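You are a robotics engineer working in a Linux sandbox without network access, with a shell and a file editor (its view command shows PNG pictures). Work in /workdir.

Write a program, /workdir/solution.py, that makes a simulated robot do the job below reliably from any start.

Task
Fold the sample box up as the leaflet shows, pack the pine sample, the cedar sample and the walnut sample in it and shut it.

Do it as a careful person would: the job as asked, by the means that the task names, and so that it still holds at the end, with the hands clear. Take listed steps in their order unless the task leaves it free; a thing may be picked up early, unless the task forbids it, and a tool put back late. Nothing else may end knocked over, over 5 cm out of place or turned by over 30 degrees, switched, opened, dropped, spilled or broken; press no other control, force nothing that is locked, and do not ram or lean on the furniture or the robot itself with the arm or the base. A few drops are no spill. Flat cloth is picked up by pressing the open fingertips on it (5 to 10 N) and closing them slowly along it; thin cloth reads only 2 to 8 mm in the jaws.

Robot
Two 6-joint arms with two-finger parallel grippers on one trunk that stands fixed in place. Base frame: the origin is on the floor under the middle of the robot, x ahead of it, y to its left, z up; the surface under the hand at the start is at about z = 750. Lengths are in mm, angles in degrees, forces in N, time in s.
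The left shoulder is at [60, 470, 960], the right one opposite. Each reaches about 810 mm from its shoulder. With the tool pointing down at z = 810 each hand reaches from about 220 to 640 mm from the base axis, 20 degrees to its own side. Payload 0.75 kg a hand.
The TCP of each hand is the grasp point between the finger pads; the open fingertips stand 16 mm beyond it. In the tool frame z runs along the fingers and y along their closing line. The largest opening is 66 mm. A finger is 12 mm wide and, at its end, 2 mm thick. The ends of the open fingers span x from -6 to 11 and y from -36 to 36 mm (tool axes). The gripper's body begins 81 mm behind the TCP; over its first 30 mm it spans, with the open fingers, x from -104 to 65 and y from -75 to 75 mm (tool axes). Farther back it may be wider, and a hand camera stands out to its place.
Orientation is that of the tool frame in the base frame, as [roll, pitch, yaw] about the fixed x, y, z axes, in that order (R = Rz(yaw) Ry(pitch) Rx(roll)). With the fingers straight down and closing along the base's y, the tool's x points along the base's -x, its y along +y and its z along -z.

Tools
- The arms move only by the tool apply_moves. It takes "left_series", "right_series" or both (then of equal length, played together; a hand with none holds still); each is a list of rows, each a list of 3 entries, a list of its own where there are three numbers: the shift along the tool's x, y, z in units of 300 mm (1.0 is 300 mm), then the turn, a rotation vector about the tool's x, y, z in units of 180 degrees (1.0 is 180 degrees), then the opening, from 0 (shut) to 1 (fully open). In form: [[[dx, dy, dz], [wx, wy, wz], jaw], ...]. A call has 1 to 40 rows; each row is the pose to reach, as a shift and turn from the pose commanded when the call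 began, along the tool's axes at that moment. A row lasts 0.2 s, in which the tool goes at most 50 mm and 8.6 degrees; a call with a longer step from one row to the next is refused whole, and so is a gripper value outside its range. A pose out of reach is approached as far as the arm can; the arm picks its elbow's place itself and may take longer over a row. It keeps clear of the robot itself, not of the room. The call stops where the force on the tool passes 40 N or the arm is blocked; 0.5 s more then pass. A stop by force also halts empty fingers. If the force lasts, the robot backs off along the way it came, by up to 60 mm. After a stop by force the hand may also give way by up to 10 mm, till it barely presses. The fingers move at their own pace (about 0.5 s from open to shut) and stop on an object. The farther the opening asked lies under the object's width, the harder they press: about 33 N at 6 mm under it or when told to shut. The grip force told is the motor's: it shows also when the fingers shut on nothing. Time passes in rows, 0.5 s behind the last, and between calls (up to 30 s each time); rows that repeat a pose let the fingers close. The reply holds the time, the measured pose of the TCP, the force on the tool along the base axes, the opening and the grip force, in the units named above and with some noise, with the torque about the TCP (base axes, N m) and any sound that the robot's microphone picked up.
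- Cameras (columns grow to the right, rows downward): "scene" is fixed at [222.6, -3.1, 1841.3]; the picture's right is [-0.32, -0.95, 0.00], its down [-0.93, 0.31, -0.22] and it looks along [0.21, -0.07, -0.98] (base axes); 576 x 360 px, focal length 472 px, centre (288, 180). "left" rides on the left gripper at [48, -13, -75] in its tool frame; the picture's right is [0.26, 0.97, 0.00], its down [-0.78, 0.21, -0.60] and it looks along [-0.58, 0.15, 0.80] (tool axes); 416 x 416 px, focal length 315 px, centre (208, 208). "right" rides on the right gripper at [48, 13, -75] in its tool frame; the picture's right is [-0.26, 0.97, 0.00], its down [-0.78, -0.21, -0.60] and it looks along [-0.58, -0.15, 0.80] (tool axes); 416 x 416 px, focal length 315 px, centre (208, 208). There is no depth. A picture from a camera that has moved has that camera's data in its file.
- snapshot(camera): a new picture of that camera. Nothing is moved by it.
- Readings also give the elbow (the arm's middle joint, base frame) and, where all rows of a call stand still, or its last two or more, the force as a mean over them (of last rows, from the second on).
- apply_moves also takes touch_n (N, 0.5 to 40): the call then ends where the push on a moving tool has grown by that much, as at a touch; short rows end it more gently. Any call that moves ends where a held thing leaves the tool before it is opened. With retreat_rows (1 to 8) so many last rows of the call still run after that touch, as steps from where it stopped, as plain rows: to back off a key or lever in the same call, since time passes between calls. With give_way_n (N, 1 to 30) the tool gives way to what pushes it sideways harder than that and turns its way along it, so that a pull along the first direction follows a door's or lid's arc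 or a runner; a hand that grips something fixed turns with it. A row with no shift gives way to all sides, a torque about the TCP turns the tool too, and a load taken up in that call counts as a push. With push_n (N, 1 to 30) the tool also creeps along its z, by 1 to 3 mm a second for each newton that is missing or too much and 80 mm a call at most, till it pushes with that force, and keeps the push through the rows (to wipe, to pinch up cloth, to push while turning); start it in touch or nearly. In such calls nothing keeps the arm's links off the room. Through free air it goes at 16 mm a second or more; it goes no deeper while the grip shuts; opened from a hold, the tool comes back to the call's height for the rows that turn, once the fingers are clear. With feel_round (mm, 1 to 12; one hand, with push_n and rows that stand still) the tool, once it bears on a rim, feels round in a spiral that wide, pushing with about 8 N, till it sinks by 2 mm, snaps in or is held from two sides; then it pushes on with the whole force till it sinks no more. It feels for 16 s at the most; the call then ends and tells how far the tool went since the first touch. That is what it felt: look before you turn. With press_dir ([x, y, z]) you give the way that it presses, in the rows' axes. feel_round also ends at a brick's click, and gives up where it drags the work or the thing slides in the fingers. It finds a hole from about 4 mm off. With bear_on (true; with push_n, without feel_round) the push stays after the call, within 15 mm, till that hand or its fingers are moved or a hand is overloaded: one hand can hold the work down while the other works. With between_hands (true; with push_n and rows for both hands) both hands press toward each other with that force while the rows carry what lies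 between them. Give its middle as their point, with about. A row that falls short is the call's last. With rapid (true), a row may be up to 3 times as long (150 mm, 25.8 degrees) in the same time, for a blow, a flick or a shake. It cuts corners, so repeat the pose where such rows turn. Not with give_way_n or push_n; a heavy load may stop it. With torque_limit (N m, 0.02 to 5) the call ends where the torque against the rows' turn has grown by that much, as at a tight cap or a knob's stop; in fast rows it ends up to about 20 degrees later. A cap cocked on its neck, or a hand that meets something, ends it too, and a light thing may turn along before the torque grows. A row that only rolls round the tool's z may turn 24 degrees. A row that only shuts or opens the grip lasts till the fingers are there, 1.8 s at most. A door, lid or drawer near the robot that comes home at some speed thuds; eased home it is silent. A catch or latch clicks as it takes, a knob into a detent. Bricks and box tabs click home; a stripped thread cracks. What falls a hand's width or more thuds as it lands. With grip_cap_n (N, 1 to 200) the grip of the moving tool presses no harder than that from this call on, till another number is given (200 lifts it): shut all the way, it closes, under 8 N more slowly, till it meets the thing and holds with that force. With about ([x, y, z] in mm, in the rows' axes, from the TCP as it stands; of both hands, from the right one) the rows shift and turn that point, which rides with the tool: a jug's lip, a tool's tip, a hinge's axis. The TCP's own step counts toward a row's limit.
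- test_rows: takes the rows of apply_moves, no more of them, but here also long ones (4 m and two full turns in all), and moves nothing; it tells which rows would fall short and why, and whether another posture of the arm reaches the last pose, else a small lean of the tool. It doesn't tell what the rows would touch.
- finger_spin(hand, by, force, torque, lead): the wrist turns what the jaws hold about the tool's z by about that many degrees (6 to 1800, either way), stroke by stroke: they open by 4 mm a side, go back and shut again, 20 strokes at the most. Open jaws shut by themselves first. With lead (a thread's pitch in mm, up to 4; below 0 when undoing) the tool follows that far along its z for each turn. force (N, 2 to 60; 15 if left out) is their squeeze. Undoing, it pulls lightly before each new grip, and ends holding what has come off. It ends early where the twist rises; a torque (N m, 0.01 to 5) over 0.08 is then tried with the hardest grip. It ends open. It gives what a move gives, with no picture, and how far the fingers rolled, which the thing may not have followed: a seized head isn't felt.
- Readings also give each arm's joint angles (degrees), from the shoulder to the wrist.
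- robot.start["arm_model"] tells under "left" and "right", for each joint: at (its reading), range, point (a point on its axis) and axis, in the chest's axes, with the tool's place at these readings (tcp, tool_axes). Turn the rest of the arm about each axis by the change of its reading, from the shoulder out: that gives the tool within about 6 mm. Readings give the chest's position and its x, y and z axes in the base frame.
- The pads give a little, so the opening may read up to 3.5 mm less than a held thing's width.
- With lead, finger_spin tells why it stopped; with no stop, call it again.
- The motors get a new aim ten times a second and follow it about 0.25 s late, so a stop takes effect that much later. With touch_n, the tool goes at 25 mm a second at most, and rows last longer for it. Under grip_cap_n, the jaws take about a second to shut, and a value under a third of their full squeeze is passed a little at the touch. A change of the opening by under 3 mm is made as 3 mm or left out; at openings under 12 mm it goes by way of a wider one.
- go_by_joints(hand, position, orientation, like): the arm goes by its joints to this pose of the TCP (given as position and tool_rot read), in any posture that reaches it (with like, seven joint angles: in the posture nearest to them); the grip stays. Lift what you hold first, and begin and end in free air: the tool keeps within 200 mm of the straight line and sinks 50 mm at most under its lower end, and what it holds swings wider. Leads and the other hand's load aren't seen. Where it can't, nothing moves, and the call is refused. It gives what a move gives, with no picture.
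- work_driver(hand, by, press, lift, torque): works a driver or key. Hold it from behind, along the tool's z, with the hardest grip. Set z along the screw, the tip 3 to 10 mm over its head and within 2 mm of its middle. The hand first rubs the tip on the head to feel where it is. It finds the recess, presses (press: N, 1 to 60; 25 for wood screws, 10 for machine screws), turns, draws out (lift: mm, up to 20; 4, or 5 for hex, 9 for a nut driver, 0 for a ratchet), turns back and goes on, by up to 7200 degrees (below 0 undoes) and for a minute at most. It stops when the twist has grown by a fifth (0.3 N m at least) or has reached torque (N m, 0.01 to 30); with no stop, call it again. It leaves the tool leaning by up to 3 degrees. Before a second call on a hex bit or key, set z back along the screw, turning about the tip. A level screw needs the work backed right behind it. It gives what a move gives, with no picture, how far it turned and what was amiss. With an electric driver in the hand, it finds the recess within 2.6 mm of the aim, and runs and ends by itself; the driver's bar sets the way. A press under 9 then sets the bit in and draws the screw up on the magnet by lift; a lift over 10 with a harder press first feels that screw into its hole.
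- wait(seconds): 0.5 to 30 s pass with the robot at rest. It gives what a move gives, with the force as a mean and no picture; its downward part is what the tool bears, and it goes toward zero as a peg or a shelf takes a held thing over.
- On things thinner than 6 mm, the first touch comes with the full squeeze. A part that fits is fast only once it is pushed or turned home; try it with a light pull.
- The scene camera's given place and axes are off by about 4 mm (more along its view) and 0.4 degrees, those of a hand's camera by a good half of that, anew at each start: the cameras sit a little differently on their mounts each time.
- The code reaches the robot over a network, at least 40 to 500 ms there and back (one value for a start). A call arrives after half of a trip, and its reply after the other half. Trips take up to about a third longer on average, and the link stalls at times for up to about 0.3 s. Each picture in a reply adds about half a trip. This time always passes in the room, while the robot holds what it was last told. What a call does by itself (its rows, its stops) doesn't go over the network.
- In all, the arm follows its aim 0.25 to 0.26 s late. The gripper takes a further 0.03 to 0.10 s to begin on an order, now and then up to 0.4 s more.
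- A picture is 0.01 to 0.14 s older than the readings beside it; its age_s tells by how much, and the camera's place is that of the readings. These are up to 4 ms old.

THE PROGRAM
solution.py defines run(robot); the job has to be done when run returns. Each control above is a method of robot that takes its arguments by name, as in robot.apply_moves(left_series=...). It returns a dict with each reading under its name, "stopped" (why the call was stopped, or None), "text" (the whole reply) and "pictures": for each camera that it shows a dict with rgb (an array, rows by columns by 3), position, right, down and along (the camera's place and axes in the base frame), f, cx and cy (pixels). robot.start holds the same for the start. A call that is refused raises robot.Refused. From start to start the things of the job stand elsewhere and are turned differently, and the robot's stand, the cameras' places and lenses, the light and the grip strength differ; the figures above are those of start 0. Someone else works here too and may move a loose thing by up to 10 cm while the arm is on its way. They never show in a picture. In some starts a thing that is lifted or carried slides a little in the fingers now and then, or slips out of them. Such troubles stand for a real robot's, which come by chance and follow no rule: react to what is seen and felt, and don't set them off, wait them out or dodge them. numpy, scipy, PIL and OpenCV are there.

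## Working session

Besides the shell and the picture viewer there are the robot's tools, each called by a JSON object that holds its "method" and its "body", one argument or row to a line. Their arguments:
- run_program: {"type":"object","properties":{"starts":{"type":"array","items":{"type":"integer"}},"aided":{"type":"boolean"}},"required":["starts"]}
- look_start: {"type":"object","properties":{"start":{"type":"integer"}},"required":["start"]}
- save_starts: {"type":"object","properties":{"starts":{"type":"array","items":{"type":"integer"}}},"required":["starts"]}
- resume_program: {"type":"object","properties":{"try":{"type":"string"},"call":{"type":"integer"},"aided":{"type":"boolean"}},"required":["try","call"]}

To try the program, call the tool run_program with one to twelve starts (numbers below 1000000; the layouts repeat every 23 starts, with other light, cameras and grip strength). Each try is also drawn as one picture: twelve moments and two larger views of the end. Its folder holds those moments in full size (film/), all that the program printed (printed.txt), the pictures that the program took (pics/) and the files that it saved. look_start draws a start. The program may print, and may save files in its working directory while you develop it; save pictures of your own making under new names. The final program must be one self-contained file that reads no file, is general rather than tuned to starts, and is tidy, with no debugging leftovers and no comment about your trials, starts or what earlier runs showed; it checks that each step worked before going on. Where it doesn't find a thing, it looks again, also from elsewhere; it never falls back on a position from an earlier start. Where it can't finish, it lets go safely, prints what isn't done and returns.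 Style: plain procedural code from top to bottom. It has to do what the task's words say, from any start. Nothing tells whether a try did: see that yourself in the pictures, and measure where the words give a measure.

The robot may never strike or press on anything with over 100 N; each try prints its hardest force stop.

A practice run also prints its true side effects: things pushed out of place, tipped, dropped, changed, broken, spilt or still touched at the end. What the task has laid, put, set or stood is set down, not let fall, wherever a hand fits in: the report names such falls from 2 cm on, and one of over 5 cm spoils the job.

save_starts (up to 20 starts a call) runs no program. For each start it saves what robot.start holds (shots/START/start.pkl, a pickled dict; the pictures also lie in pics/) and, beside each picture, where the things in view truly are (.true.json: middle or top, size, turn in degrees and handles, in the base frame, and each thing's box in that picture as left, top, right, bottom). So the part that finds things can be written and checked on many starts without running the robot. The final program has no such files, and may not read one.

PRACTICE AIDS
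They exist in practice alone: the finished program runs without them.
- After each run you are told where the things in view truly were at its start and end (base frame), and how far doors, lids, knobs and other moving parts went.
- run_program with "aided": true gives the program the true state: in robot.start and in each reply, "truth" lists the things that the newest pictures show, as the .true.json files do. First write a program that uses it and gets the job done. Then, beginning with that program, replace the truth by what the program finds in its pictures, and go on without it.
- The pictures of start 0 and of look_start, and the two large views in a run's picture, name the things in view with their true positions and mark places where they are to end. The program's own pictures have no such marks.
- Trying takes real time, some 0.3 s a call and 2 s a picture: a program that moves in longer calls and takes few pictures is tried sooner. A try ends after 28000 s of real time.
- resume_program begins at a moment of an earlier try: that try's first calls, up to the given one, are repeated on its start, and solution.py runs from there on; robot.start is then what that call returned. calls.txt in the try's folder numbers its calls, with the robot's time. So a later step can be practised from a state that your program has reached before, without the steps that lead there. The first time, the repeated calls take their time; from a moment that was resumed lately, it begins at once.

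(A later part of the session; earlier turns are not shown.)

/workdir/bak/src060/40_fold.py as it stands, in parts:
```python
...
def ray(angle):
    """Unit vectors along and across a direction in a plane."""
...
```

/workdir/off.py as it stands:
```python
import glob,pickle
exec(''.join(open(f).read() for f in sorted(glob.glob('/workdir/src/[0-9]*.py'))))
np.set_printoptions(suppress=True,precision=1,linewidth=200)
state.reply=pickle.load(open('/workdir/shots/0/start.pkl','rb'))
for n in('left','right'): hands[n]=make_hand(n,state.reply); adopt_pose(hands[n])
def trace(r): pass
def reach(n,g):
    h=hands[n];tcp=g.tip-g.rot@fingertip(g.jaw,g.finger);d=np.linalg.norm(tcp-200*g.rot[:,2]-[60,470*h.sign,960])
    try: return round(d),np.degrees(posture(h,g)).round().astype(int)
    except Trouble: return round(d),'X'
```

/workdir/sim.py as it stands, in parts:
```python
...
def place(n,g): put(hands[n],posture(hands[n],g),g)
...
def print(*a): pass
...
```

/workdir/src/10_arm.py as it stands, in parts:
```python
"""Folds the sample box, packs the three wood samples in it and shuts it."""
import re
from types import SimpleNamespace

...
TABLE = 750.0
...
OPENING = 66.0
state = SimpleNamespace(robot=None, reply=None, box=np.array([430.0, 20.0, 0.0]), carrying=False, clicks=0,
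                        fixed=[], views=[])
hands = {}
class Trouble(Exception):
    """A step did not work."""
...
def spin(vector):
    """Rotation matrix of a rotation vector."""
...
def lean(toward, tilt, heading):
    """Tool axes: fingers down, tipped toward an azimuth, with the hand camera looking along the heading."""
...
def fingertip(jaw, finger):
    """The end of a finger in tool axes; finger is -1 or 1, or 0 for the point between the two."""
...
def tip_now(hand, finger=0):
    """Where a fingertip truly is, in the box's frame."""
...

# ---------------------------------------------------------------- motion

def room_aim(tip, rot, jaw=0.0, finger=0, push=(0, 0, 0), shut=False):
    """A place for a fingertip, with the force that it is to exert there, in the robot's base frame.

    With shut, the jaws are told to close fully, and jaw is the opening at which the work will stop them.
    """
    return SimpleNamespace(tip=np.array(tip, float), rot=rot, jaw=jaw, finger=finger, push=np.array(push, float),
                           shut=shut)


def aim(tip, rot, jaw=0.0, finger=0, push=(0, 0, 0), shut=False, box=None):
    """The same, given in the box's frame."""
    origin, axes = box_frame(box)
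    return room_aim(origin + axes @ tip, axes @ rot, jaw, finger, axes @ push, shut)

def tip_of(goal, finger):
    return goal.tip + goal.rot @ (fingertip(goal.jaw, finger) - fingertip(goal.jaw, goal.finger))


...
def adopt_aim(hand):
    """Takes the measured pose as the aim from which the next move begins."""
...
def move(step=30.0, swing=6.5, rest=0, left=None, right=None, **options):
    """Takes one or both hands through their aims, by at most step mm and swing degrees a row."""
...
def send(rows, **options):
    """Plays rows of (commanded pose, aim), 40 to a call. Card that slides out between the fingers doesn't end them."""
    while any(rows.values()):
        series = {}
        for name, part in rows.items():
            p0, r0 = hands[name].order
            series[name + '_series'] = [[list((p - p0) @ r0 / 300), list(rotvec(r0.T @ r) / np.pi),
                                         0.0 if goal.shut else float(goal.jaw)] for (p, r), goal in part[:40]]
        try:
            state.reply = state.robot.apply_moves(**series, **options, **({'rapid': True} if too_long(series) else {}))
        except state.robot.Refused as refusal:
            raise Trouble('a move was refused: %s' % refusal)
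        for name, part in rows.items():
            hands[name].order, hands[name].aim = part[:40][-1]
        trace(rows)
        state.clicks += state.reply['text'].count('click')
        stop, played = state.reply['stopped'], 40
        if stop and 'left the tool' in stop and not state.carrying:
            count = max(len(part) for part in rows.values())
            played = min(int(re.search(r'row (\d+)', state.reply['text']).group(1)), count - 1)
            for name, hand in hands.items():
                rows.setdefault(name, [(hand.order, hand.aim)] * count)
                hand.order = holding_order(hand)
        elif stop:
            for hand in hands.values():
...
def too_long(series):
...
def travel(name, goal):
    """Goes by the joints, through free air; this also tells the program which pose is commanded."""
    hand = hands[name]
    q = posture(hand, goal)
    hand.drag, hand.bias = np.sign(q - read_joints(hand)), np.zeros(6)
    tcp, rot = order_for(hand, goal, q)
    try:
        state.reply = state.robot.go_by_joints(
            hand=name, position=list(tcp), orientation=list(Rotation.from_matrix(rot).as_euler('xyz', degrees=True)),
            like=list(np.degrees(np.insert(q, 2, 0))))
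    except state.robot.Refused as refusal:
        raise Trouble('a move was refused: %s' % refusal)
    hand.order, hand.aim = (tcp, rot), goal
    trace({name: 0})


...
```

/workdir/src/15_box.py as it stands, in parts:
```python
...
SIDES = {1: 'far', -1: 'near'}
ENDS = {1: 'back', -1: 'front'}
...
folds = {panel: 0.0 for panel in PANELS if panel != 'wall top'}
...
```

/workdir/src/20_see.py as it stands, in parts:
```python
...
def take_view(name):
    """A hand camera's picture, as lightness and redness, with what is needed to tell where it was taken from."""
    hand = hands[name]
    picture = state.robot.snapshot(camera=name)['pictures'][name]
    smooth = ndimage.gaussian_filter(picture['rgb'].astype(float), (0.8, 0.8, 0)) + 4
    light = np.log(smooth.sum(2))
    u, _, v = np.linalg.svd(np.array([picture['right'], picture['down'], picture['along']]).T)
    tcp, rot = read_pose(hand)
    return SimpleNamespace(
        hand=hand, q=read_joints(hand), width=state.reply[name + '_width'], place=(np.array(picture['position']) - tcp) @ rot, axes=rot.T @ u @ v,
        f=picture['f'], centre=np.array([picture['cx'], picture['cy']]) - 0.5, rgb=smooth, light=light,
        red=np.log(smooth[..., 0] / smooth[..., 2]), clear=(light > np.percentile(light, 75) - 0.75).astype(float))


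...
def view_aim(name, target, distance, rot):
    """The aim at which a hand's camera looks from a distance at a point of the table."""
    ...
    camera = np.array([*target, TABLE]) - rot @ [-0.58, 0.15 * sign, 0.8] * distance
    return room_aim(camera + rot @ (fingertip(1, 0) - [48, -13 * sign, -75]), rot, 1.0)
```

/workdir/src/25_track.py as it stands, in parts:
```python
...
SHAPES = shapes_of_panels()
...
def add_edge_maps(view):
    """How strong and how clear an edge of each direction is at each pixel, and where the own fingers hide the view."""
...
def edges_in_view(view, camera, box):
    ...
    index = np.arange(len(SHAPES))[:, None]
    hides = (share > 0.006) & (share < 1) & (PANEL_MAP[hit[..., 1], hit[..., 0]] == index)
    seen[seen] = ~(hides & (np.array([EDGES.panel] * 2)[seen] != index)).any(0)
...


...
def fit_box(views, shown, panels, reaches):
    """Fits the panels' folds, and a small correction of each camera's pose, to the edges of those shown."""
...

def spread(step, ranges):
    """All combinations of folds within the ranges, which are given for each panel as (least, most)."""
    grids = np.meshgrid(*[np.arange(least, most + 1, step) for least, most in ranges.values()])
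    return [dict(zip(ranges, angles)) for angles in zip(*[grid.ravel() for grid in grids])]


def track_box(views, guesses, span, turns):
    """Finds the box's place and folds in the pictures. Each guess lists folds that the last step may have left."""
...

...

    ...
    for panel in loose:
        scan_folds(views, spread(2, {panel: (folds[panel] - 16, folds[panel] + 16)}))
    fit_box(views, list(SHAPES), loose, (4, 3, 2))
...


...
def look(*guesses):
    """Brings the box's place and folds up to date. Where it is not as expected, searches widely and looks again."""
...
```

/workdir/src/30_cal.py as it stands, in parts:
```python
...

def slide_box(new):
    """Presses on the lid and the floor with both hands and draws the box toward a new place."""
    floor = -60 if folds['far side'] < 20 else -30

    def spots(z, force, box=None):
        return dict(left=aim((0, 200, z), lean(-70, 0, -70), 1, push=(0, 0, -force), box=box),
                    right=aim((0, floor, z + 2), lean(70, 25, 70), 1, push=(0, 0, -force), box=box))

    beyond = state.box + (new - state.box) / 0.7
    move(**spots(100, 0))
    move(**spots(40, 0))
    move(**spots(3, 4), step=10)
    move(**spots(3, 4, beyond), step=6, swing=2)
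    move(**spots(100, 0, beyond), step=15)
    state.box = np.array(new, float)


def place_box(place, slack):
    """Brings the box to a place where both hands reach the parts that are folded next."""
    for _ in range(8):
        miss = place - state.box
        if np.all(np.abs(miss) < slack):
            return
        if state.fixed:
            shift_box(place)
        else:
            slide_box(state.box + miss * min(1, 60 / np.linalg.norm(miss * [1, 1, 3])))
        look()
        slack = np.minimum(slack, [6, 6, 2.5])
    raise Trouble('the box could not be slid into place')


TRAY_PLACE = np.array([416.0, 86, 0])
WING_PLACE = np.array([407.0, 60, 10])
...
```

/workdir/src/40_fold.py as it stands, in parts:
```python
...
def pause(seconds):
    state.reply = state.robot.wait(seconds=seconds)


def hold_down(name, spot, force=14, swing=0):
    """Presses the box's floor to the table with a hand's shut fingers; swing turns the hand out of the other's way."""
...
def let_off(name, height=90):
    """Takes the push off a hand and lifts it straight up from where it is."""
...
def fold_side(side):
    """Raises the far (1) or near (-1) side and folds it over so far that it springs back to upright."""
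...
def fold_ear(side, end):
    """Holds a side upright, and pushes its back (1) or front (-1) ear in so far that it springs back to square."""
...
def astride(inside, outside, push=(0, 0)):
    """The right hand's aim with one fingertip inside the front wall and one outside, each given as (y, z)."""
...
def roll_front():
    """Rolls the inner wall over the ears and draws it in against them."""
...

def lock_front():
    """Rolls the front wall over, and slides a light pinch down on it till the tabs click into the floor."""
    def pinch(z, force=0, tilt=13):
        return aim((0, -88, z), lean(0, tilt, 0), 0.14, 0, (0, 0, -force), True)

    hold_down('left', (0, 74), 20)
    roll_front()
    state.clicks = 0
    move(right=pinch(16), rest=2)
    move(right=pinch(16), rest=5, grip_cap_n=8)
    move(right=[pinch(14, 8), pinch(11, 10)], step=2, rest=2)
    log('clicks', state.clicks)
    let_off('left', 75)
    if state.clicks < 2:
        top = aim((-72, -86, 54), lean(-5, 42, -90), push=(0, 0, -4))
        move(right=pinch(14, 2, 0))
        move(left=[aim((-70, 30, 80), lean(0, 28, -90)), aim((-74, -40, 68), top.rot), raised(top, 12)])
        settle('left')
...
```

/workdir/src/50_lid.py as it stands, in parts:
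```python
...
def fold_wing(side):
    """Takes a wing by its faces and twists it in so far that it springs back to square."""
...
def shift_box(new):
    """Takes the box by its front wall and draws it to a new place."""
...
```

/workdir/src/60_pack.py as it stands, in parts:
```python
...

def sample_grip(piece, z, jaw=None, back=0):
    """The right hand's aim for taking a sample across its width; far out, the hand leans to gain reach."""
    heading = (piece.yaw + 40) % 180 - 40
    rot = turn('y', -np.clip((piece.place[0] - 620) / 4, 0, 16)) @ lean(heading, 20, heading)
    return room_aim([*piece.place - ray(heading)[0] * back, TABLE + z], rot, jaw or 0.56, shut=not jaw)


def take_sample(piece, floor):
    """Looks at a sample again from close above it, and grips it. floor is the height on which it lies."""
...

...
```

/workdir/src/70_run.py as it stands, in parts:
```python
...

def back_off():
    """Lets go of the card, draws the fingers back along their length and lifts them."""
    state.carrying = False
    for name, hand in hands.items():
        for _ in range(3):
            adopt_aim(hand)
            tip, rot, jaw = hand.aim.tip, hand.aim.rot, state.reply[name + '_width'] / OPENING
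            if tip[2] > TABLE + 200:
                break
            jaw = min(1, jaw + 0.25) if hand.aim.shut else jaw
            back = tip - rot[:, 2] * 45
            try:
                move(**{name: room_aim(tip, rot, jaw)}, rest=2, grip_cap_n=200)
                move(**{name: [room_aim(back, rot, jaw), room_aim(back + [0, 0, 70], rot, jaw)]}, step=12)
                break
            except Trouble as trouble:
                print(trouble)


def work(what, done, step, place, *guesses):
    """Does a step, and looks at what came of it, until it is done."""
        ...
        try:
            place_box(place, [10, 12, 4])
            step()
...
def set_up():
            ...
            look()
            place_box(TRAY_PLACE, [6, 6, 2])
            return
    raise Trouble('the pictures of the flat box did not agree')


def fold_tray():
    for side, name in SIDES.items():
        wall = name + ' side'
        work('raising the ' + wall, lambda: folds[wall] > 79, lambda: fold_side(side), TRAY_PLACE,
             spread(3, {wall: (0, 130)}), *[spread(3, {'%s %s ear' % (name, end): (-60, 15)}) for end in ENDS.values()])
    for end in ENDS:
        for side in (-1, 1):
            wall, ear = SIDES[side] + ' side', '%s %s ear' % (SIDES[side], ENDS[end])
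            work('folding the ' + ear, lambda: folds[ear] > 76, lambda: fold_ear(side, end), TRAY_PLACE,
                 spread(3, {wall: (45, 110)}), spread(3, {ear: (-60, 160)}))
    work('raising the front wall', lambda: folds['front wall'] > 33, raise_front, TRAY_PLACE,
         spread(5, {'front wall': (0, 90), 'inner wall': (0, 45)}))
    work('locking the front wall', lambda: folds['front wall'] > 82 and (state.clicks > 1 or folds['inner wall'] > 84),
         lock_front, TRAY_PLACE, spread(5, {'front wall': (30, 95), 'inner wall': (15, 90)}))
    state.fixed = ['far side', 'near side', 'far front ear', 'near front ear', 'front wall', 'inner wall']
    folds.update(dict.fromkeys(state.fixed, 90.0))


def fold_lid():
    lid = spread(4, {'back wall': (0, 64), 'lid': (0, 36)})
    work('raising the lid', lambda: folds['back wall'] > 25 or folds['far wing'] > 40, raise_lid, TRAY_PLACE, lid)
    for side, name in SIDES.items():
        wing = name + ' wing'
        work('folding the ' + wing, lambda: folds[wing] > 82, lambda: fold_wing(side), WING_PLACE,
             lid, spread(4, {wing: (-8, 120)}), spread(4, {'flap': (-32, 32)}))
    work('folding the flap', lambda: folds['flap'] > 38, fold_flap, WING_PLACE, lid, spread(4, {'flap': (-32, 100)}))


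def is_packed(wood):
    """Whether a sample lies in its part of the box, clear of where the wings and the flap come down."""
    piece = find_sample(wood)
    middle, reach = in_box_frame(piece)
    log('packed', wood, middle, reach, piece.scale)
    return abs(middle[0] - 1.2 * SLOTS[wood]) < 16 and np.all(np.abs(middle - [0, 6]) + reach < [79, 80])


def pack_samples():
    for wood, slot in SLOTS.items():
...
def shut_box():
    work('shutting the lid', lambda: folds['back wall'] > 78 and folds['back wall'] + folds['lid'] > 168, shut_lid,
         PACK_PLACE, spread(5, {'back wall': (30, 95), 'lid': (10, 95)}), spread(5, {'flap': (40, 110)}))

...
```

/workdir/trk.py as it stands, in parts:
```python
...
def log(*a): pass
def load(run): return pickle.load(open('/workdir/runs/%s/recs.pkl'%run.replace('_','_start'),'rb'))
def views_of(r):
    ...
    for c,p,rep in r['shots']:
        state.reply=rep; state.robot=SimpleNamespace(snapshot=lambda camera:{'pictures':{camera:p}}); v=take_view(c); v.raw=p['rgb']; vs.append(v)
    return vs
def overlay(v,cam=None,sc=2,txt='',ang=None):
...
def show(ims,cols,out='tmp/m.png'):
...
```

View /workdir/runs/073_start202/film.png

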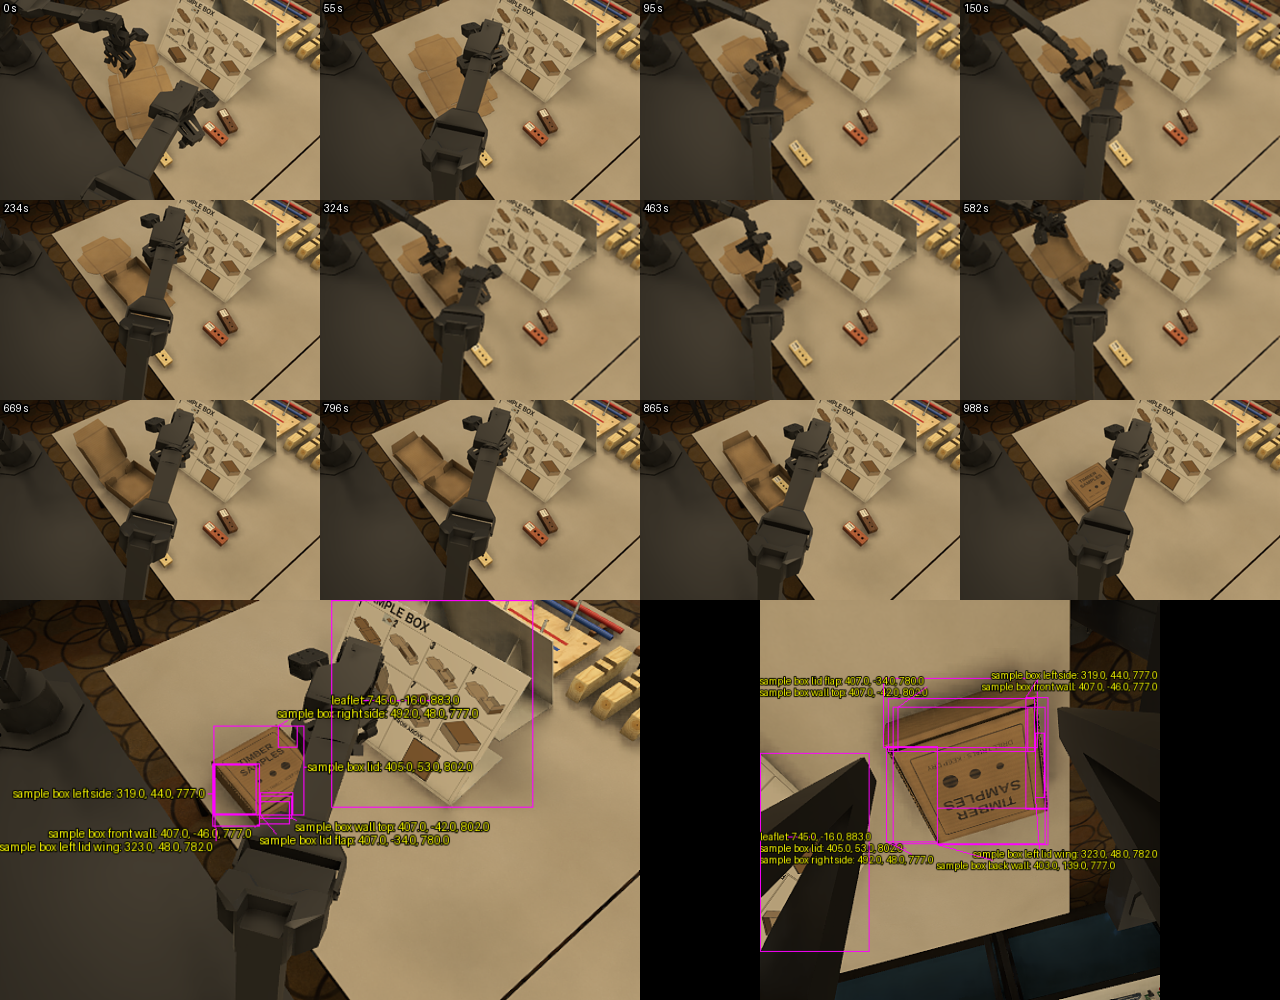

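```bash
cd /workdir; cat > ov.py <<'E'
exec(open('trk.py').read())
import sys
ims=[]
for a in sys.argv[1:]:
    run,call=a.rsplit(':',1)
    r=[r for r in load(run) if r['call']==int(call)][0]
    state.box=r['est'][0]; folds.update(r['est'][1]); vs=views_of(r)[-2:]
    for v in vs: add_edge_maps(v)
    fit_box(vs,list(SHAPES),[],(4,3,2))
    ims+=[overlay(v,sc=1.25 if len(sys.argv)>2 else 2,txt=a) for v in vs]
    print(a,{k:(round(v),r['folds'].get(k)) for k,v in folds.items() if abs(v-r['folds'].get(k,v))>3})
show(ims,2 if len(ims)<5 else 3 if len(ims)==6 else 4,'tmp/a.png')
E
python3 ov.py 073_202:405 073_202:346 073_202:204
```

```text
073_202:405 {'inner wall': (90, 93.2), 'back wall': (3, np.float64(6.8)), 'lid': (26, 13.7), 'flap': (31, 57.2), 'far wing': (92, 87.9)}
073_202:346 {'flap': (-2, 1.7), 'near wing': (74, 88.4)}
073_202:204 {'far front ear': (102, 89.6), 'near front ear': (101, 89.6), 'front wall': (81, 89.5), 'inner wall': (71, 98.7)}
```

View /workdir/tmp/a.png

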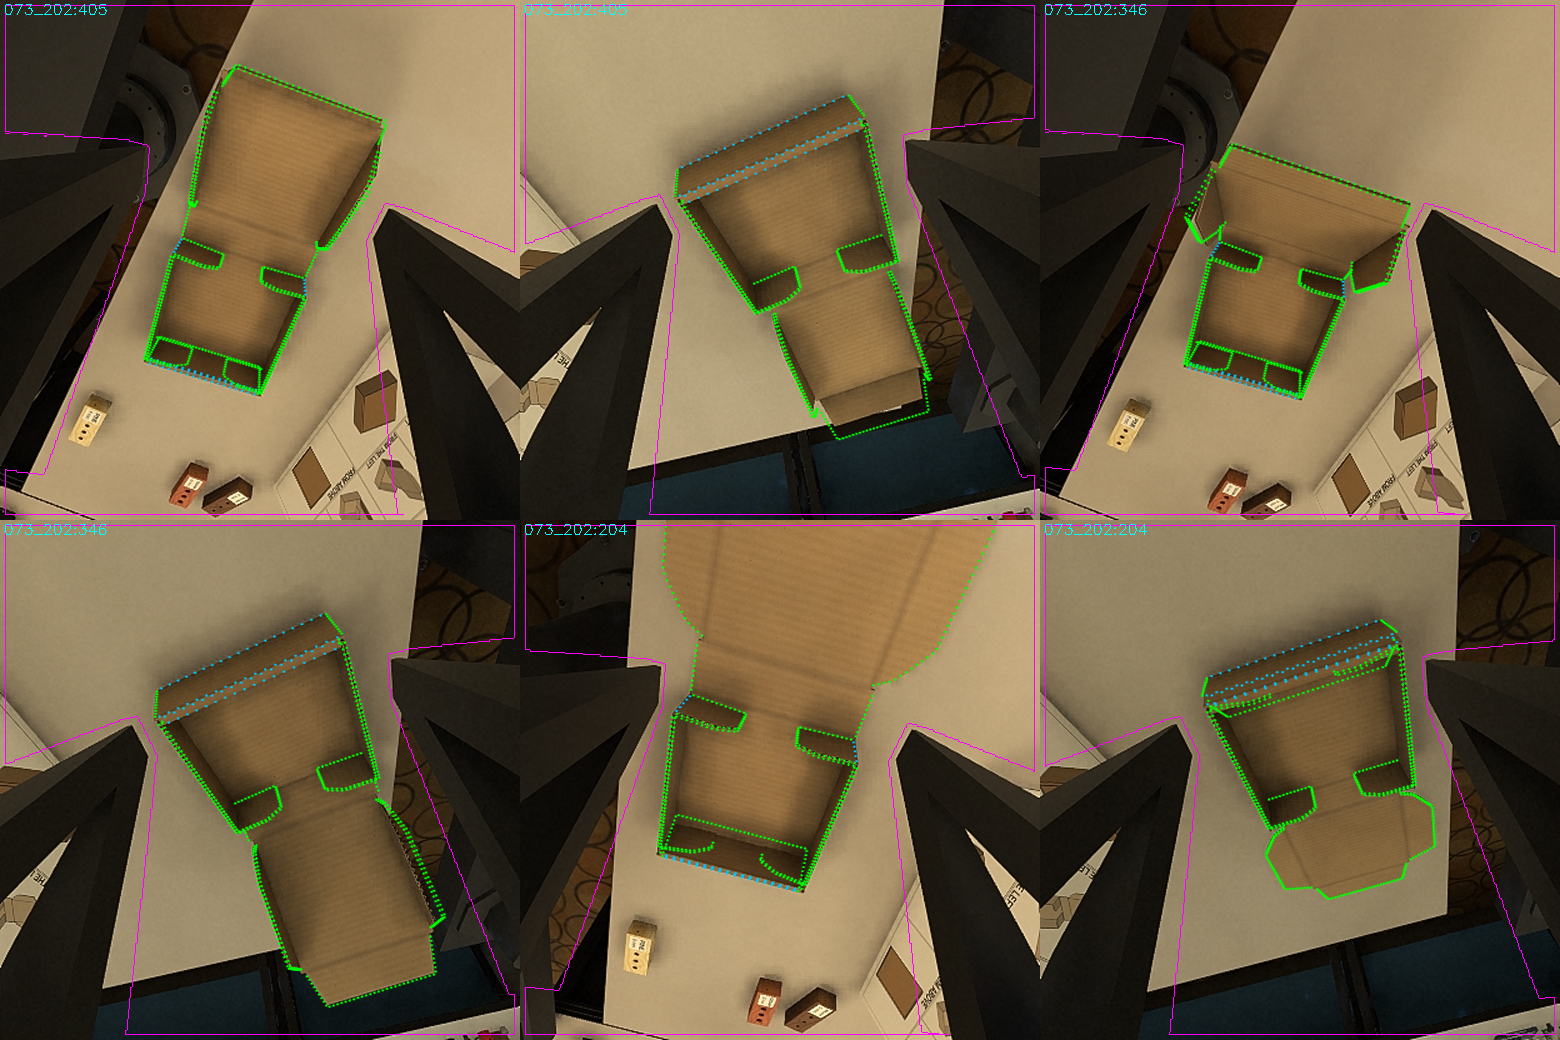

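```bash
cd /workdir; python3 - <<'E'
def sub(f,a,b):
    s=open(f).read(); assert a in s,(f,a); open(f,'w').write(s.replace(a,b))
sub('src/25_track.py','''def spread(step, ranges):
    """All combinations of folds within the ranges, which are given for each panel as (least, most)."""
    grids = np.meshgrid(*[np.arange(least, most + 1, step) for least, most in ranges.values()])
    return [dict(zip(ranges, angles)) for angles in zip(*[grid.ravel() for grid in grids])]
''','''def spread(choices):
    """All combinations of the folds that are listed for each panel."""
    return [dict(zip(choices, angles)) for angles in itertools.product(*choices.values())]
''')
sub('src/25_track.py',"spread(2, {panel: (folds[panel] - 16, folds[panel] + 16)})","spread({panel: folds[panel] + np.arange(-16, 17, 2)})")
sub('src/10_arm.py',"import re\n","import itertools\nimport re\n")
s=open('src/70_run.py').read()
a=s.index('def fold_tray'); b=s.index('def is_packed')
s=s[:a]+'''def fold_tray():
    for side, name in SIDES.items():
        wall, ears = name + ' side', ['%s %s ear' % (name, end) for end in ENDS.values()]
        work('raising the ' + wall, lambda: folds[wall] > 79, lambda: fold_side(side), TRAY_PLACE,
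             spread({wall: range(0, 131, 3)}), *[spread({ear: range(-60, 16, 3)}) for ear in ears])
    for end in ENDS:
        for side in (-1, 1):
            wall, ear = SIDES[side] + ' side', '%s %s ear' % (SIDES[side], ENDS[end])
            work('folding the ' + ear, lambda: folds[ear] > 76, lambda: fold_ear(side, end), TRAY_PLACE,
                 spread({wall: range(45, 111, 3)}), spread({ear: range(-60, 161, 3)}))
    work('raising the front wall', lambda: folds['front wall'] > 33, raise_front, TRAY_PLACE,
         spread({'front wall': range(0, 91, 5), 'inner wall': range(0, 46, 5)}))
    state.clicks = 0
    work('locking the front wall', is_locked, lock_front, TRAY_PLACE,
         spread({'front wall': range(30, 96, 5), 'inner wall': range(15, 91, 5)}))
    state.fixed = ['far side', 'near side', 'far front ear', 'near front ear', 'front wall', 'inner wall']
    folds.update(dict.fromkeys(state.fixed, 90.0))


def is_locked():
    """The front wall is locked when both tabs have clicked, or when it stays rolled in without a hand."""
    return folds['front wall'] > 72 if state.clicks > 1 else min(folds['front wall'], folds['inner wall']) > 85


def fold_lid():
    lid = {'back wall': range(0, 65, 4), 'lid': range(0, 37, 4)}
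    work('raising the lid', lambda: folds['back wall'] > 25, raise_lid, TRAY_PLACE, spread(lid))
    for side, name in SIDES.items():
        wing = name + ' wing'
        work('folding the ' + wing, lambda: folds[wing] > 82, lambda: fold_wing(side), WING_PLACE,
             spread({**lid, wing: (0, 88), 'flap': (-20, 0)}), spread({wing: range(-8, 121, 4)}),
             spread({'flap': range(-32, 33, 4)}))
    work('folding the flap', lambda: folds['flap'] > 42, fold_flap, WING_PLACE,
         spread({**lid, 'flap': (0, 30, 58)}), spread({'flap': range(-32, 101, 4)}))


'''+s[b:]
s=s.replace("spread(5, {'back wall': (30, 95), 'lid': (10, 95)}), spread(5, {'flap': (40, 110)}))","spread({'back wall': range(5, 96, 6), 'lid': range(8, 96, 6), 'flap': (60, 86)}))")
open('src/70_run.py','w').write(s)
E
cat > bench.py <<'E'
exec(open('trk.py').read())
import sys,os
G={}
_work=work
def work(what,done,step,place,*g): G[what]=g
fold_tray(); fold_lid(); shut_box()
LOCK=state.fixed
ab=lambda k:''.join(w[0] for w in k.split())
def bench(runs,only=None,tol=5):
  n=bad=0
  for run in runs:
    R=[r for r in load(run) if r['tag']=='look']
    known={}
    for p,r in zip(R,R[1:]):
        known.update(p['folds']); step=r['step']
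        if only and not any(o in step for o in only): continue
        if not r['folds']: continue
        state.box=p['est'][0].copy()
        if r['box'] is not None and r['anchor'] is not None and np.abs(r['box']+r['anchor']-state.box).max()>12: state.box=r['box']+r['anchor']+[5,-5,1]
        folds.update({k:float(known.get(k,p['est'][1][k])) for k in folds})
        if 'wall top' in known: folds['inner wall']=(known['wall top']+known['inner wall'])/2
        state.fixed=LOCK if any(w in step for w in('lid','wing','flap','sample','pine','cedar','walnut')) else []
        folds.update(dict.fromkeys(state.fixed,90.))
        vs=views_of(r)[-2:]
        for v in vs: add_edge_maps(v)
        g=G.get(step,G['shutting the lid'] if r['folds'].get('lid',0)>60 else ())
        t=time.time(); share=track_box(vs,g,20,range(-6,7))
        f=dict(r['folds'])
        if 'wall top' in f and 'inner wall' in f: f['inner wall']=(f['wall top']+f['inner wall'])/2
        e={ab(k):(round(folds[k]),round(f[k])) for k in folds if abs(folds[k]-f.get(k,folds[k]))>tol}
        eb=state.box-r['box']-r['anchor'] if r['box'] is not None and r['anchor'] is not None else np.zeros(3)
        n+=1
        if e or share<.8 or np.any(np.abs(eb)>[4,4,1.5]): bad+=1; print(run,r['call'],ab(step),'%.2f %.1fs'%(share,time.time()-t),eb.round(),e)
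  print(n,bad)
if __name__=='__main__': bench(sys.argv[1].split(','),sys.argv[2].split(',') if len(sys.argv)>2 else None)
E
ls runs/*/recs.pkl | tr '\n' ' '; (python3 bench.py 073_202,071_9,070_9,069_9 > tmp/b1.txt &  sed 's/share > 0.006/share > 0.003/' -i src/25_track.py; sleep 0; python3 bench.py 073_202,071_9,070_9,069_9 >tmp/b2.txt; wait); cat tmp/b1.txt tmp/b2.txt
```

```text
runs/061_start1/recs.pkl runs/061_start14/recs.pkl runs/061_start22/recs.pkl runs/061_start7/recs.pkl runs/062_start14/recs.pkl runs/062_start22/recs.pkl runs/062_start9/recs.pkl runs/063_start14/recs.pkl runs/063_start22/recs.pkl runs/063_start9/recs.pkl runs/065_start9/recs.pkl runs/066_start9/recs.pkl runs/070_start9/recs.pkl runs/071_start9/recs.pkl runs/072_start100/recs.pkl runs/072_start101/recs.pkl runs/072_start102/recs.pkl runs/072_start103/recs.pkl runs/072_start104/recs.pkl runs/072_start105/recs.pkl runs/073_start200/recs.pkl runs/073_start202/recs.pkl 073_202 89 rtns 0.83 1.8s [ 1. -1. -0.] {'ffe': (-60, -44), 'fbe': (-61, -44)}
073_202 108 ftnbe 0.80 1.9s [ 1. -1. -0.] {'ffe': (-61, -44), 'fbe': (-55, -44)}
073_202 128 ftfbe 0.84 2.0s [ 2. -1.  0.] {'nfe': (-40, -22), 'nbe': (112, 95)}
073_202 147 ftnfe 0.77 1.9s [ 2. -0. -0.] {'ffe': (-37, -23), 'fbe': (113, 94)}
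073_202 163 ftffe 0.84 2.3s [ 2. -0. -0.] {'nfe': (100, 89)}
073_202 185 rtfw 0.64 2.1s [ 1. -2. -0.] {'ffe': (114, 98), 'fbe': (112, 94)}
073_202 204 ltfw 0.67 2.3s [ 2. -1.  0.] {'fs': (0, 90), 'ffe': (113, 90), 'nfe': (95, 90), 'fbe': (115, 94), 'nbe': (109, 95), 'iw': (37, 90)}
073_202 233 ltfw 0.77 3.4s [ 1. -0.  0.] {'nbe': (104, 94), 'iw': (35, 90)}
073_202 260 ltfw 0.78 3.0s [ 1. -1.  0.] {'nbe': (104, 94), 'iw': (38, 90)}
073_202 555 stl 0.84 4.4s [ 1.  4. -0.] {'f': (55, 86), 'fw': (77, 88), 'nw': (82, 89)}
071_9 436 ftf 0.90 6.2s [-1.  1.  0.] {'l': (20, 14), 'f': (51, 58)}
071_9 463 p 0.90 3.1s [-1.  1.  0.] {'l': (20, 14), 'f': (51, 58)}
071_9 483 c 0.89 2.4s [-1.  0.  0.] {'l': (22, 14), 'f': (47, 58)}
071_9 531 w 0.83 4.3s [0. 4. 0.] {'bw': (95, 87), 'l': (83, 90), 'f': (60, 88), 'fw': (83, 88)}
070_9 299 ltfw 0.87 2.3s [-1.  0.  1.] {'iw': (41, 90)}
073_202 89 rtns 0.83 1.6s [ 1. -1. -0.] {'ffe': (-60, -44), 'fbe': (-61, -44)}
073_202 108 ftnbe 0.80 1.8s [ 1. -1. -0.] {'ffe': (-61, -44), 'fbe': (-55, -44)}
073_202 128 ftfbe 0.84 2.0s [ 2. -1.  0.] {'nfe': (-40, -22), 'nbe': (112, 95)}
073_202 147 ftnfe 0.77 1.5s [ 2. -0. -0.] {'ffe': (-37, -23), 'fbe': (113, 94)}
073_202 163 ftffe 0.84 1.8s [ 2. -0. -0.] {'nfe': (100, 89)}
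073_202 185 rtfw 0.64 2.4s [ 1. -2. -0.] {'ffe': (114, 98), 'fbe': (112, 94)}
073_202 204 ltfw 0.67 2.2s [ 2. -1.  0.] {'fs': (0, 90), 'ffe': (113, 90), 'nfe': (95, 90), 'fbe': (115, 94), 'nbe': (109, 95), 'iw': (37, 90)}
073_202 233 ltfw 0.77 3.2s [ 1. -0.  0.] {'nbe': (104, 94), 'iw': (35, 90)}
073_202 260 ltfw 0.78 3.0s [ 1. -1.  0.] {'nbe': (104, 94), 'iw': (38, 90)}
073_202 555 stl 0.84 4.2s [ 1.  4. -0.] {'f': (55, 86), 'fw': (77, 88), 'nw': (82, 89)}
071_9 436 ftf 0.90 4.8s [-1.  1.  0.] {'l': (20, 14), 'f': (51, 58)}
071_9 463 p 0.90 1.7s [-1.  1.  0.] {'l': (20, 14), 'f': (51, 58)}
071_9 483 c 0.89 2.9s [-1.  0.  0.] {'l': (22, 14), 'f': (47, 58)}
071_9 531 w 0.83 4.8s [0. 4. 0.] {'bw': (95, 87), 'l': (83, 90), 'f': (60, 88), 'fw': (83, 88)}
070_9 299 ltfw 0.87 2.5s [-1.  0.  1.] {'iw': (41, 90)}Traceback (most recent call last):
  File "/workdir/bench.py", line 35, in <module>
    if __name__=='__main__': bench(sys.argv[1].split(','),sys.argv[2].split(',') if len(sys.argv)>2 else None)
                             ~~~~~^^^^^^^^^^^^^^^^^^^^^^^^^^^^^^^^^^^^^^^^^^^^^^^^^^^^^^^^^^^^^^^^^^^^^^^^^^^^
  File "/workdir/bench.py", line 12, in bench
    R=[r for r in load(run) if r['tag']=='look']
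                  ~~~~^^^^^
  File "<string>", line 5, in load
FileNotFoundError: [Errno 2] No such file or directory: '/workdir/runs/069_start9/recs.pkl'
Traceback (most recent call last):
  File "/workdir/bench.py", line 35, in <module>
    if __name__=='__main__': bench(sys.argv[1].split(','),sys.argv[2].split(',') if len(sys.argv)>2 else None)
                             ~~~~~^^^^^^^^^^^^^^^^^^^^^^^^^^^^^^^^^^^^^^^^^^^^^^^^^^^^^^^^^^^^^^^^^^^^^^^^^^^^
  File "/workdir/bench.py", line 12, in bench
    R=[r for r in load(run) if r['tag']=='look']
                  ~~~~^^^^^
  File "<string>", line 5, in load
FileNotFoundError: [Errno 2] No such file or directory: '/workdir/runs/069_start9/recs.pkl'
```

```bash
cd /workdir; sed -i "s/known.update(p\['folds'\]); step/known=p['folds']; step/" bench.py; (python3 bench.py 073_202,071_9,070_9,066_9,065_9 > tmp/b1.txt &  python3 bench.py 063_22,063_9,063_14,062_22 >tmp/b2.txt; wait); cat tmp/b1.txt tmp/b2.txt
```

```text
073_202 204 ltfw 0.89 3.5s [1. 0. 0.] {'iw': (38, 90)}
073_202 233 ltfw 0.89 3.4s [ 1.  1. -0.] {'iw': (43, 90)}
073_202 555 stl 0.84 3.6s [ 1.  4. -0.] {'f': (55, 86), 'fw': (77, 88), 'nw': (82, 89)}
071_9 436 ftf 0.90 4.4s [-1.  1.  0.] {'l': (20, 14), 'f': (51, 58)}
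071_9 463 p 0.90 1.4s [-1.  1.  0.] {'l': (20, 14), 'f': (51, 58)}
071_9 483 c 0.89 1.3s [-1.  1.  0.] {'l': (22, 14), 'f': (47, 58)}
071_9 531 w 0.83 3.3s [0. 4. 0.] {'bw': (95, 87), 'l': (83, 90), 'f': (60, 88), 'fw': (83, 88)}
070_9 299 ltfw 0.87 2.4s [-1.  0.  1.] {'iw': (41, 90)}
44 8
063_22 196 rtfw 0.88 3.7s [ 0. -0.  0.] {'nfe': (92, 86)}
21 1
```

```bash
cd /workdir; python3 - <<'E'
import pickle,glob
for f in sorted(glob.glob('runs/06[3-9]*/recs.pkl')+glob.glob('runs/07*/recs.pkl')):
    for r in pickle.load(open(f,'rb')):
        if r.get('step','').startswith('locking'): print(f[5:-9],r['call'],[r['folds'].get(k) for k in('front wall','wall top','inner wall')],[round(r['est'][1][k]) for k in('front wall','inner wall')])
E
grep -h "click" runs/0[4-7]*/printed.txt runs/0[67]*/log.txt | grep -o "heard.*" | sort | uniq -c
```

```text
070_start9 275 [89.5, 80.8, 98.3] [89, 68]
070_start9 299 [89.5, 91.9, 87.3] [89, 90]
073_start202 204 [89.5, 80.4, 98.7] [81, 71]
073_start202 233 [89.5, 92.3, 86.9] [89, 67]
073_start202 260 [89.5, 92.5, 86.7] [89, 89]
      7 heard: click, click
```

```bash
cd /workdir
cp -r src bak/src073
cat > ed.py <<'E'
def sub(f,a,b):
    f='/workdir/src/'+f; s=open(f).read(); assert s.count(a)==1,(f,s.count(a),a); open(f,'w').write(s.replace(a,b))
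def cut(f,a,b,new=''):
    f='/workdir/src/'+f; s=open(f).read(); i=s.index(a); j=s.index(b,i) if b else len(s); open(f,'w').write(s[:i]+new+s[j:])
E
python3 - <<'E'
from ed import *
sub('10_arm.py','def tip_of(goal, finger):','''def in_reach(name, goal):
    """The same aim, with the hand leant toward its shoulder as far as the arm's length asks for."""
    rot, shoulder = goal.rot, np.array([60, 470 * hands[name].sign, 960])
    for _ in range(30):
        wrist = goal.tip - 216 * rot[:, 2] - shoulder
        if np.linalg.norm(wrist) < 585:
            break
        rot = spin(np.cross(rot[:, 2], wrist) / 30000) @ rot
    return room_aim(goal.tip, rot, goal.jaw, goal.finger, goal.push, goal.shut)


def tip_of(goal, finger):''')
sub('20_see.py',"    return room_aim(camera + rot @ (fingertip(1, 0) - [48, -13 * sign, -75]), rot, 1.0)","    return in_reach(name, room_aim(camera + rot @ (fingertip(1, 0) - [48, -13 * sign, -75]), rot, 1.0))")
sub('25_track.py',"share > 0.003","share > 0.003")
cut('30_cal.py','def slide_box','TRAY_PLACE =','''def slide_box(new):
    """Presses on the lid and the floor with both hands and draws the box toward a new place."""
    floor = -60 if folds['far side'] < 20 else -30

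    def spots(left, right, force=0, box=None):
        return dict(left=in_reach('left', aim((0, 200, left), lean(-70, 0, -70), 1, 0, (0, 0, -force), box=box)),
                    right=in_reach('right', aim((0, floor, right), lean(70, 25, 70), 1, 0, (0, 0, -force), box=box)))

    beyond = state.box + (new - state.box) / 0.8
    move(**spots(100, 100))
    move(**spots(40, 40))
    move(**spots(-2, 0, 3), step=10)
    left, right = [tip_now(hand)[2] for hand in hands.values()]
    move(**spots(left, right, 5, beyond), step=6, swing=2)
    move(**spots(100, 100, 0, beyond), step=15)
    state.box = np.array(new, float)


def place_box(place):
    """Brings the box to a place where both hands reach the parts that are folded next."""
    for slack in [(10, 12, 4)] + [(6, 6, 2.5)] * 4 + [(10, 12, 4)] * 4:
        miss = place - state.box
        if np.all(np.abs(miss) < slack):
            return
        if state.fixed:
            shift_box(place)
        else:
            slide_box(state.box + miss * min(1, 60 / np.linalg.norm(miss * [1, 1, 3])))
        look()
    raise Trouble('the box could not be slid into place')


''')
sub('70_run.py',"place_box(place, [10, 12, 4])","place_box(place)")
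sub('70_run.py',"            look()\n            place_box(TRAY_PLACE, [6, 6, 2])\n","            look()\n")
cut('70_run.py','def back_off','def work','''def back_off():
    """Lets go, draws the fingers back along their length and lifts them."""
    state.carrying = False
    low = [name for name, hand in hands.items() if tip_now(hand)[2] < 200]
    for name in low * 3:
        if name in low:
            hand = hands[name]
            adopt_aim(hand)
            tip, rot, jaw = hand.aim.tip, hand.aim.rot, state.reply[name + '_width'] / OPENING
            jaw = min(1, jaw + 0.2) if hand.aim.shut else jaw
            back = [in_reach(name, room_aim(tip - rot[:, 2] * 45 + [0, 0, up], rot, jaw)) for up in (0, 70)]
            try:
                move(**{name: room_aim(tip, rot, jaw)}, rest=2, grip_cap_n=200)
                move(**{name: back}, step=12)
                low.remove(name)
            except Trouble as trouble:
                print('backing off: %s' % trouble)


''')
sub('70_run.py',"    return folds['front wall'] > 72 if state.clicks > 1 else min(folds['front wall'], folds['inner wall']) > 85","    return state.clicks > 1 or min(folds['front wall'], folds['inner wall']) > 85")
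cut('40_fold.py','def lock_front',None,'''def lock_front():
    """Rolls the front wall over, and slides a light pinch down on it till the tabs click into the floor."""
    def pinch(z, force=0):
        return aim((0, -88, z), lean(0, 13, 0), 0.14, 0, (0, 0, -force), True)

    hold_down('left', (0, 74), 20)
    roll_front()
    move(right=pinch(16), rest=2)
    move(right=pinch(16), rest=5, grip_cap_n=8)
    move(right=[pinch(14, 8), pinch(11, 10)], step=2, rest=2)
    if state.clicks < 2:
        move(right=pinch(8, 14), step=2, rest=4)
    log('clicks', state.clicks)
    let_off('left', 75)
    move(right=astride((-74, 14), (-102, 14)), rest=2, grip_cap_n=200)
    move(right=[astride((-60, 40), (-112, 34)), astride((-60, 100), (-120, 80))], step=15)
''')
cut('60_pack.py','def sample_grip','def take_sample','''def sample_grip(piece, z, jaw=None, back=0):
    """The right hand's aim for taking a sample across its width."""
    heading = (piece.yaw + 40) % 180 - 40
    tip = [*piece.place - ray(heading)[0] * back, TABLE + z]
    return in_reach('right', room_aim(tip, lean(heading, 20, heading), jaw or 0.56, shut=not jaw))


''')
# one door to the robot, so that every click is counted
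sub('10_arm.py','''# ---------------------------------------------------------------- motion
''','''# ---------------------------------------------------------------- motion

def call(control, **arguments):
    """Calls one of the robot's controls, keeps its readings and counts the clicks that were heard."""
    try:
        reply = getattr(state.robot, control)(**arguments)
    except state.robot.Refused as refusal:
        raise Trouble('%s was refused: %s' % (control, refusal))
    state.clicks += reply['text'].count('click')
    if control != 'snapshot':
        state.reply = reply
    return reply

''')
cut('10_arm.py','''        try:
            state.reply = state.robot.apply_moves''','        for name, part in rows.items():\n            hands[name].order',"        call('apply_moves', **series, **options, **({'rapid': True} if too_long(series) else {}))\n")
sub('10_arm.py',"        state.clicks += state.reply['text'].count('click')\n","")
cut('10_arm.py','''    try:
        state.reply = state.robot.go_by_joints''','    hand.order, hand.aim = (tcp, rot), goal','''    call('go_by_joints', hand=name, position=list(tcp), like=list(np.degrees(np.insert(q, 2, 0))),
         orientation=list(Rotation.from_matrix(rot).as_euler('xyz', degrees=True)))
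''')
sub('20_see.py',"state.robot.snapshot(camera=name)","call('snapshot', camera=name)")
sub('40_fold.py',"state.reply = state.robot.wait(seconds=seconds)","call('wait', seconds=seconds)")
E
sed -i "s/{'pictures':{camera:p}})/{'pictures':{camera:p},'text':''})/" trk.py
cat sim.py; cat tmp/t7.py; grep -n "packing\|take_sample\|pack \|held\|packed\|close" runs/073_start202/log.txt | cut -c1-200 | sed -n 1,24p
```

```text
"""Kinematic dry run: from sim import *; step('name', lambda: ...)"""
exec(open('/workdir/off.py').read())
from scipy.spatial import cKDTree
def cloud(x,y,z,d=12):
    g=np.stack(np.meshgrid(*[np.linspace(a,b,max(2,int(abs(b-a)/d)+1)) for a,b in(x,y,z)]),-1).reshape(-1,3); return g
BODY=np.vstack([cloud((-15,20),(-75,75),(-111,-81)),cloud((45,65),(-22,22),(-90,-65)),cloud((-104,-55),(-28,28),(-125,-90)),cloud((-30,30),(-30,30),(-225,-111),20)])
def fingers(jaw):
    P=[]
    for z in np.arange(16,-81,-8.):
        d=16-z;w=min(25,4.7+.29*d)
        for s in(-1,1):
            for x in(-w,0,w):
                for y in(d*.07,2+min(d,60)*.34): P.append([2.8+x,s*(jaw*33+y),z])
    return np.array(P)
EXT={'far side':((88,137),(-89,89)),'near side':((-137,-88),(-89,89)),'far front ear':((89,135),(-147,-89)),'near front ear':((-135,-89),(-147,-89)),'far back ear':((89,135),(89,147)),'near back ear':((-135,-89),(89,147)),'front wall':((-88,88),(-142,-92)),'inner wall':((-82,82),(-198,-150)),'back wall':((-88,88),(92,142)),'lid':((-81,81),(143,316)),'flap':((-72,72),(316,358)),'far wing':((82,125),(180,300)),'near wing':((-125,-82),(180,300))}
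LOG={}
def log(*a): pass
def note(k,v,lo=True):
    LOG[k]=v if k not in LOG else (min if lo else max)(LOG[k],v)
def put(h,q,goal):
    tcp,rot,_,p=forward(h,q);n=h.name;h.q=q;h.aim=goal;h.order=(tcp,rot)
    state.reply[n+'_position']=tcp;state.reply[n+'_tool_rot']=Rotation.from_matrix(rot).as_euler('xyz',degrees=True);state.reply[n+'_joint angles']=np.degrees(np.insert(q,2,0));state.reply[n+'_width']=goal.jaw*66
    h.body=tcp+BODY@rot.T;h.all=np.vstack([h.body,tcp+fingers(goal.jaw)@rot.T])
    h.arm=np.linspace(p[2],p[4],12)
def check(h):
    n=h.name[0];d=np.degrees(h.q);_,_,_,p=forward(h,h.q)
    note(n+' reach',np.linalg.norm(p[4]-p[1]),0);note(n+' j5lo',d[4]);note(n+' j5hi',d[4],0);note(n+' j4',abs(d[3]),0);note(n+' j6',abs(d[5]),0)
    A=h.all;note(n+' plat',np.maximum(A[:,0]-180,A[:,2]-833).min());note(n+' xmax',(A[:,0]-.7*(A[:,2]-750)).max(),0);note(n+' zbody',h.body[:,2].min()-750)
    o,ax=box_frame();C=np.vstack([on_panel(k,cloud(*v,(1.5,1.6),10)) for k,v in EXT.items()])@ax.T+o
    note(n+' card',cKDTree(C).query(h.body)[0].min())
def send(rows,**k):
    for i in range(max(len(r) for r in rows.values())):
        for n,r in rows.items():
            h=hands[n];g=r[i][1];put(h,joints_for(h,g,h.q),g);check(h)
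        a,b=hands.values();d=cKDTree(a.all).query(b.all)[0]
        if d.min()<LOG.get('hands',1e9): LOG['at']=((b.all[d.argmin()]-box_frame()[0])@box_frame()[1]).round(),tip_now(a).round(),tip_now(b).round()
        note('hands',d.min());note('arms',min(cKDTree(np.vstack([a.all,a.arm])).query(b.arm)[0].min(),cKDTree(b.all).query(a.arm)[0].min())-35)
    note('rows',LOG.get('rows',0)+i+1,0)
def place(n,g): put(hands[n],posture(hands[n],g),g)
def pause(s): pass
def truth(*a): pass
def save(*a): pass
def keep(*a): pass
def cheat(*a): pass
_print=print
def print(*a): pass
def step(name,f):
    LOG.clear()
    try: f()
    except Trouble as e: _print('TROUBLE',e)
    out=name+': '
    for n in'lr':
        if n+' reach' in LOG: out+='%s[reach %d j5 %d..%d j4 %d j6 %d plat %d xmax %d zbody %d card %d] '%(n,*[LOG[n+' '+k] for k in('reach','j5lo','j5hi','j4','j6','plat','xmax','zbody','card')])
    _print(out+'hands %d arms %d rows %d'%(LOG.get('hands',-1),LOG.get('arms',-1),LOG.get('rows',0)),*(LOG.get('at',()) if LOG.get('hands',99)<20 else ()))
state.box=np.array([418,90,0.])
place('left',aim((0,190,110),lean(-90,30,-90),1));place('right',aim((0,-130,110),lean(90,25,90),1))
def travel(n,g): place(n,g)
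exec(open('sim.py').read())
def settle(*a): pass
def check_grip(*a): pass
def look(*a): unwind("left"); unwind("right"); move(**view_poses(0), step=40, swing=8)
import sys
for n in hands: place(n,aside(n))
state.box=TRAY_PLACE+[float(x) for x in sys.argv[1:4]]
step('look',look)
for side in (1,-1):
    step('side',lambda:fold_side(side)); folds['far side' if side==1 else 'near side']=85; step('look',look)
for end in (1,-1):
    for side in (-1,1): step('ear',lambda:(fold_ear(side,end),look())); folds['%s %s ear' % (SIDES[side], ENDS[end])]=90
step('front',lambda:(raise_front(),look()))
step('slide',lambda:(slide_box(state.box+[0,5,0]),look()))
for s in (40,80): step('look',lambda:move(**view_poses(s)))
377:packed pine [-161.1 -300.3] [28.6 52.8] 0.9736842105263158
391:#443 820s take_sample | r [-93 -322 44] e[-1.1 -1.2 -1.7] F[2 0 4] 4 w60.0/0
393:close [ 1. -1.] 0.0 1.0003462004604322
394:#446 822s take_sample | r [-89 -296 36] e[0.2 0.8 -0.5] F[-5 -4 3] 7 w57.0/0
395:#447 823s take_sample | r [-92 -297 14] e[-2.2 0.2 -1.1] F[1 1 4] 5 w57.0/0
396:#448 825s take_sample | r [-89 -297 15] e[0.9 -0.2 -0.4] F[-3 -2 0] 4 w37.0/28
397:#449 826s pack | r [-88 -296 54] e[1.4 0.9 1.5] F[-1 2 -6] 6 w37.0/28
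398:held [0.7 2. ] 1.0263157894736843 -358.492564241225
399:#451 828s pack | r [-28 -236 66] e[-66.4 -240.4 -18.2] F[-2 -1 -1] 3 w0.0/22 stopped in row 5 (right hand): the held thing left the tool; the commanded pose is now the measured one
404:packed pine [ -53.4 -257.8] [30.1 53. ] 1.0020754086663037
405:#458 839s take_sample | r [-49 -283 44] e[-1.3 -1.1 -2.4] F[1 1 4] 4 w58.9/0
410:close [ 1. -1.] 0.0 1.0020754086663037
411:#464 843s take_sample | r [-51 -259 36] e[1. -0.1 -0.4] F[-5 -4 2] 7 w55.9/0
412:#465 844s take_sample | r [-54 -259 13] e[-1.3 -0.6 -1.7] F[1 0 3] 3 w55.9/0
413:#466 846s take_sample | r [-51 -258 16] e[1.1 0.5 0.5] F[-5 -4 1] 7 w37.0/28
414:#467 847s pack | r [-52 -258 52] e[0.7 0.5 -0.1] F[-1 -1 -7] 7 w37.0/28
415:held [0.4 3.4] 1.0340464581257105 -358.92774429572506
416:#469 851s pack | r [38 2 83] e[0.2 -1.7 -0.8] F[-12 -15 0] 20 w37.0/28
417:held [1.9 3.4] 1.0266531159542718 -358.79642064555037
418:#471 852s pack | r [36 2 49] e[-2. 1. -1.4] F[2 3 3] 5 w37.0/28
423:#476 858s pack | r [37 0 16] e[-0.7 -1.1 -1.8] F[-2 -3 6] 7 w37.0/28
424:#477 858s pack | r [39 2 20] e[0.8 1.3 2.4] F[-8 -10 2] 13 w37.0/27
425:#478 860s pack | r [38 0 16] e[-0.3 -0.5 -1.5] F[12 14 -3] 18 w46.0/0
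426:#479 862s pack | r [33 -9 98] e[-1.1 0.8 -2.4] F[0 0 -6] 6 w56.0/0
```

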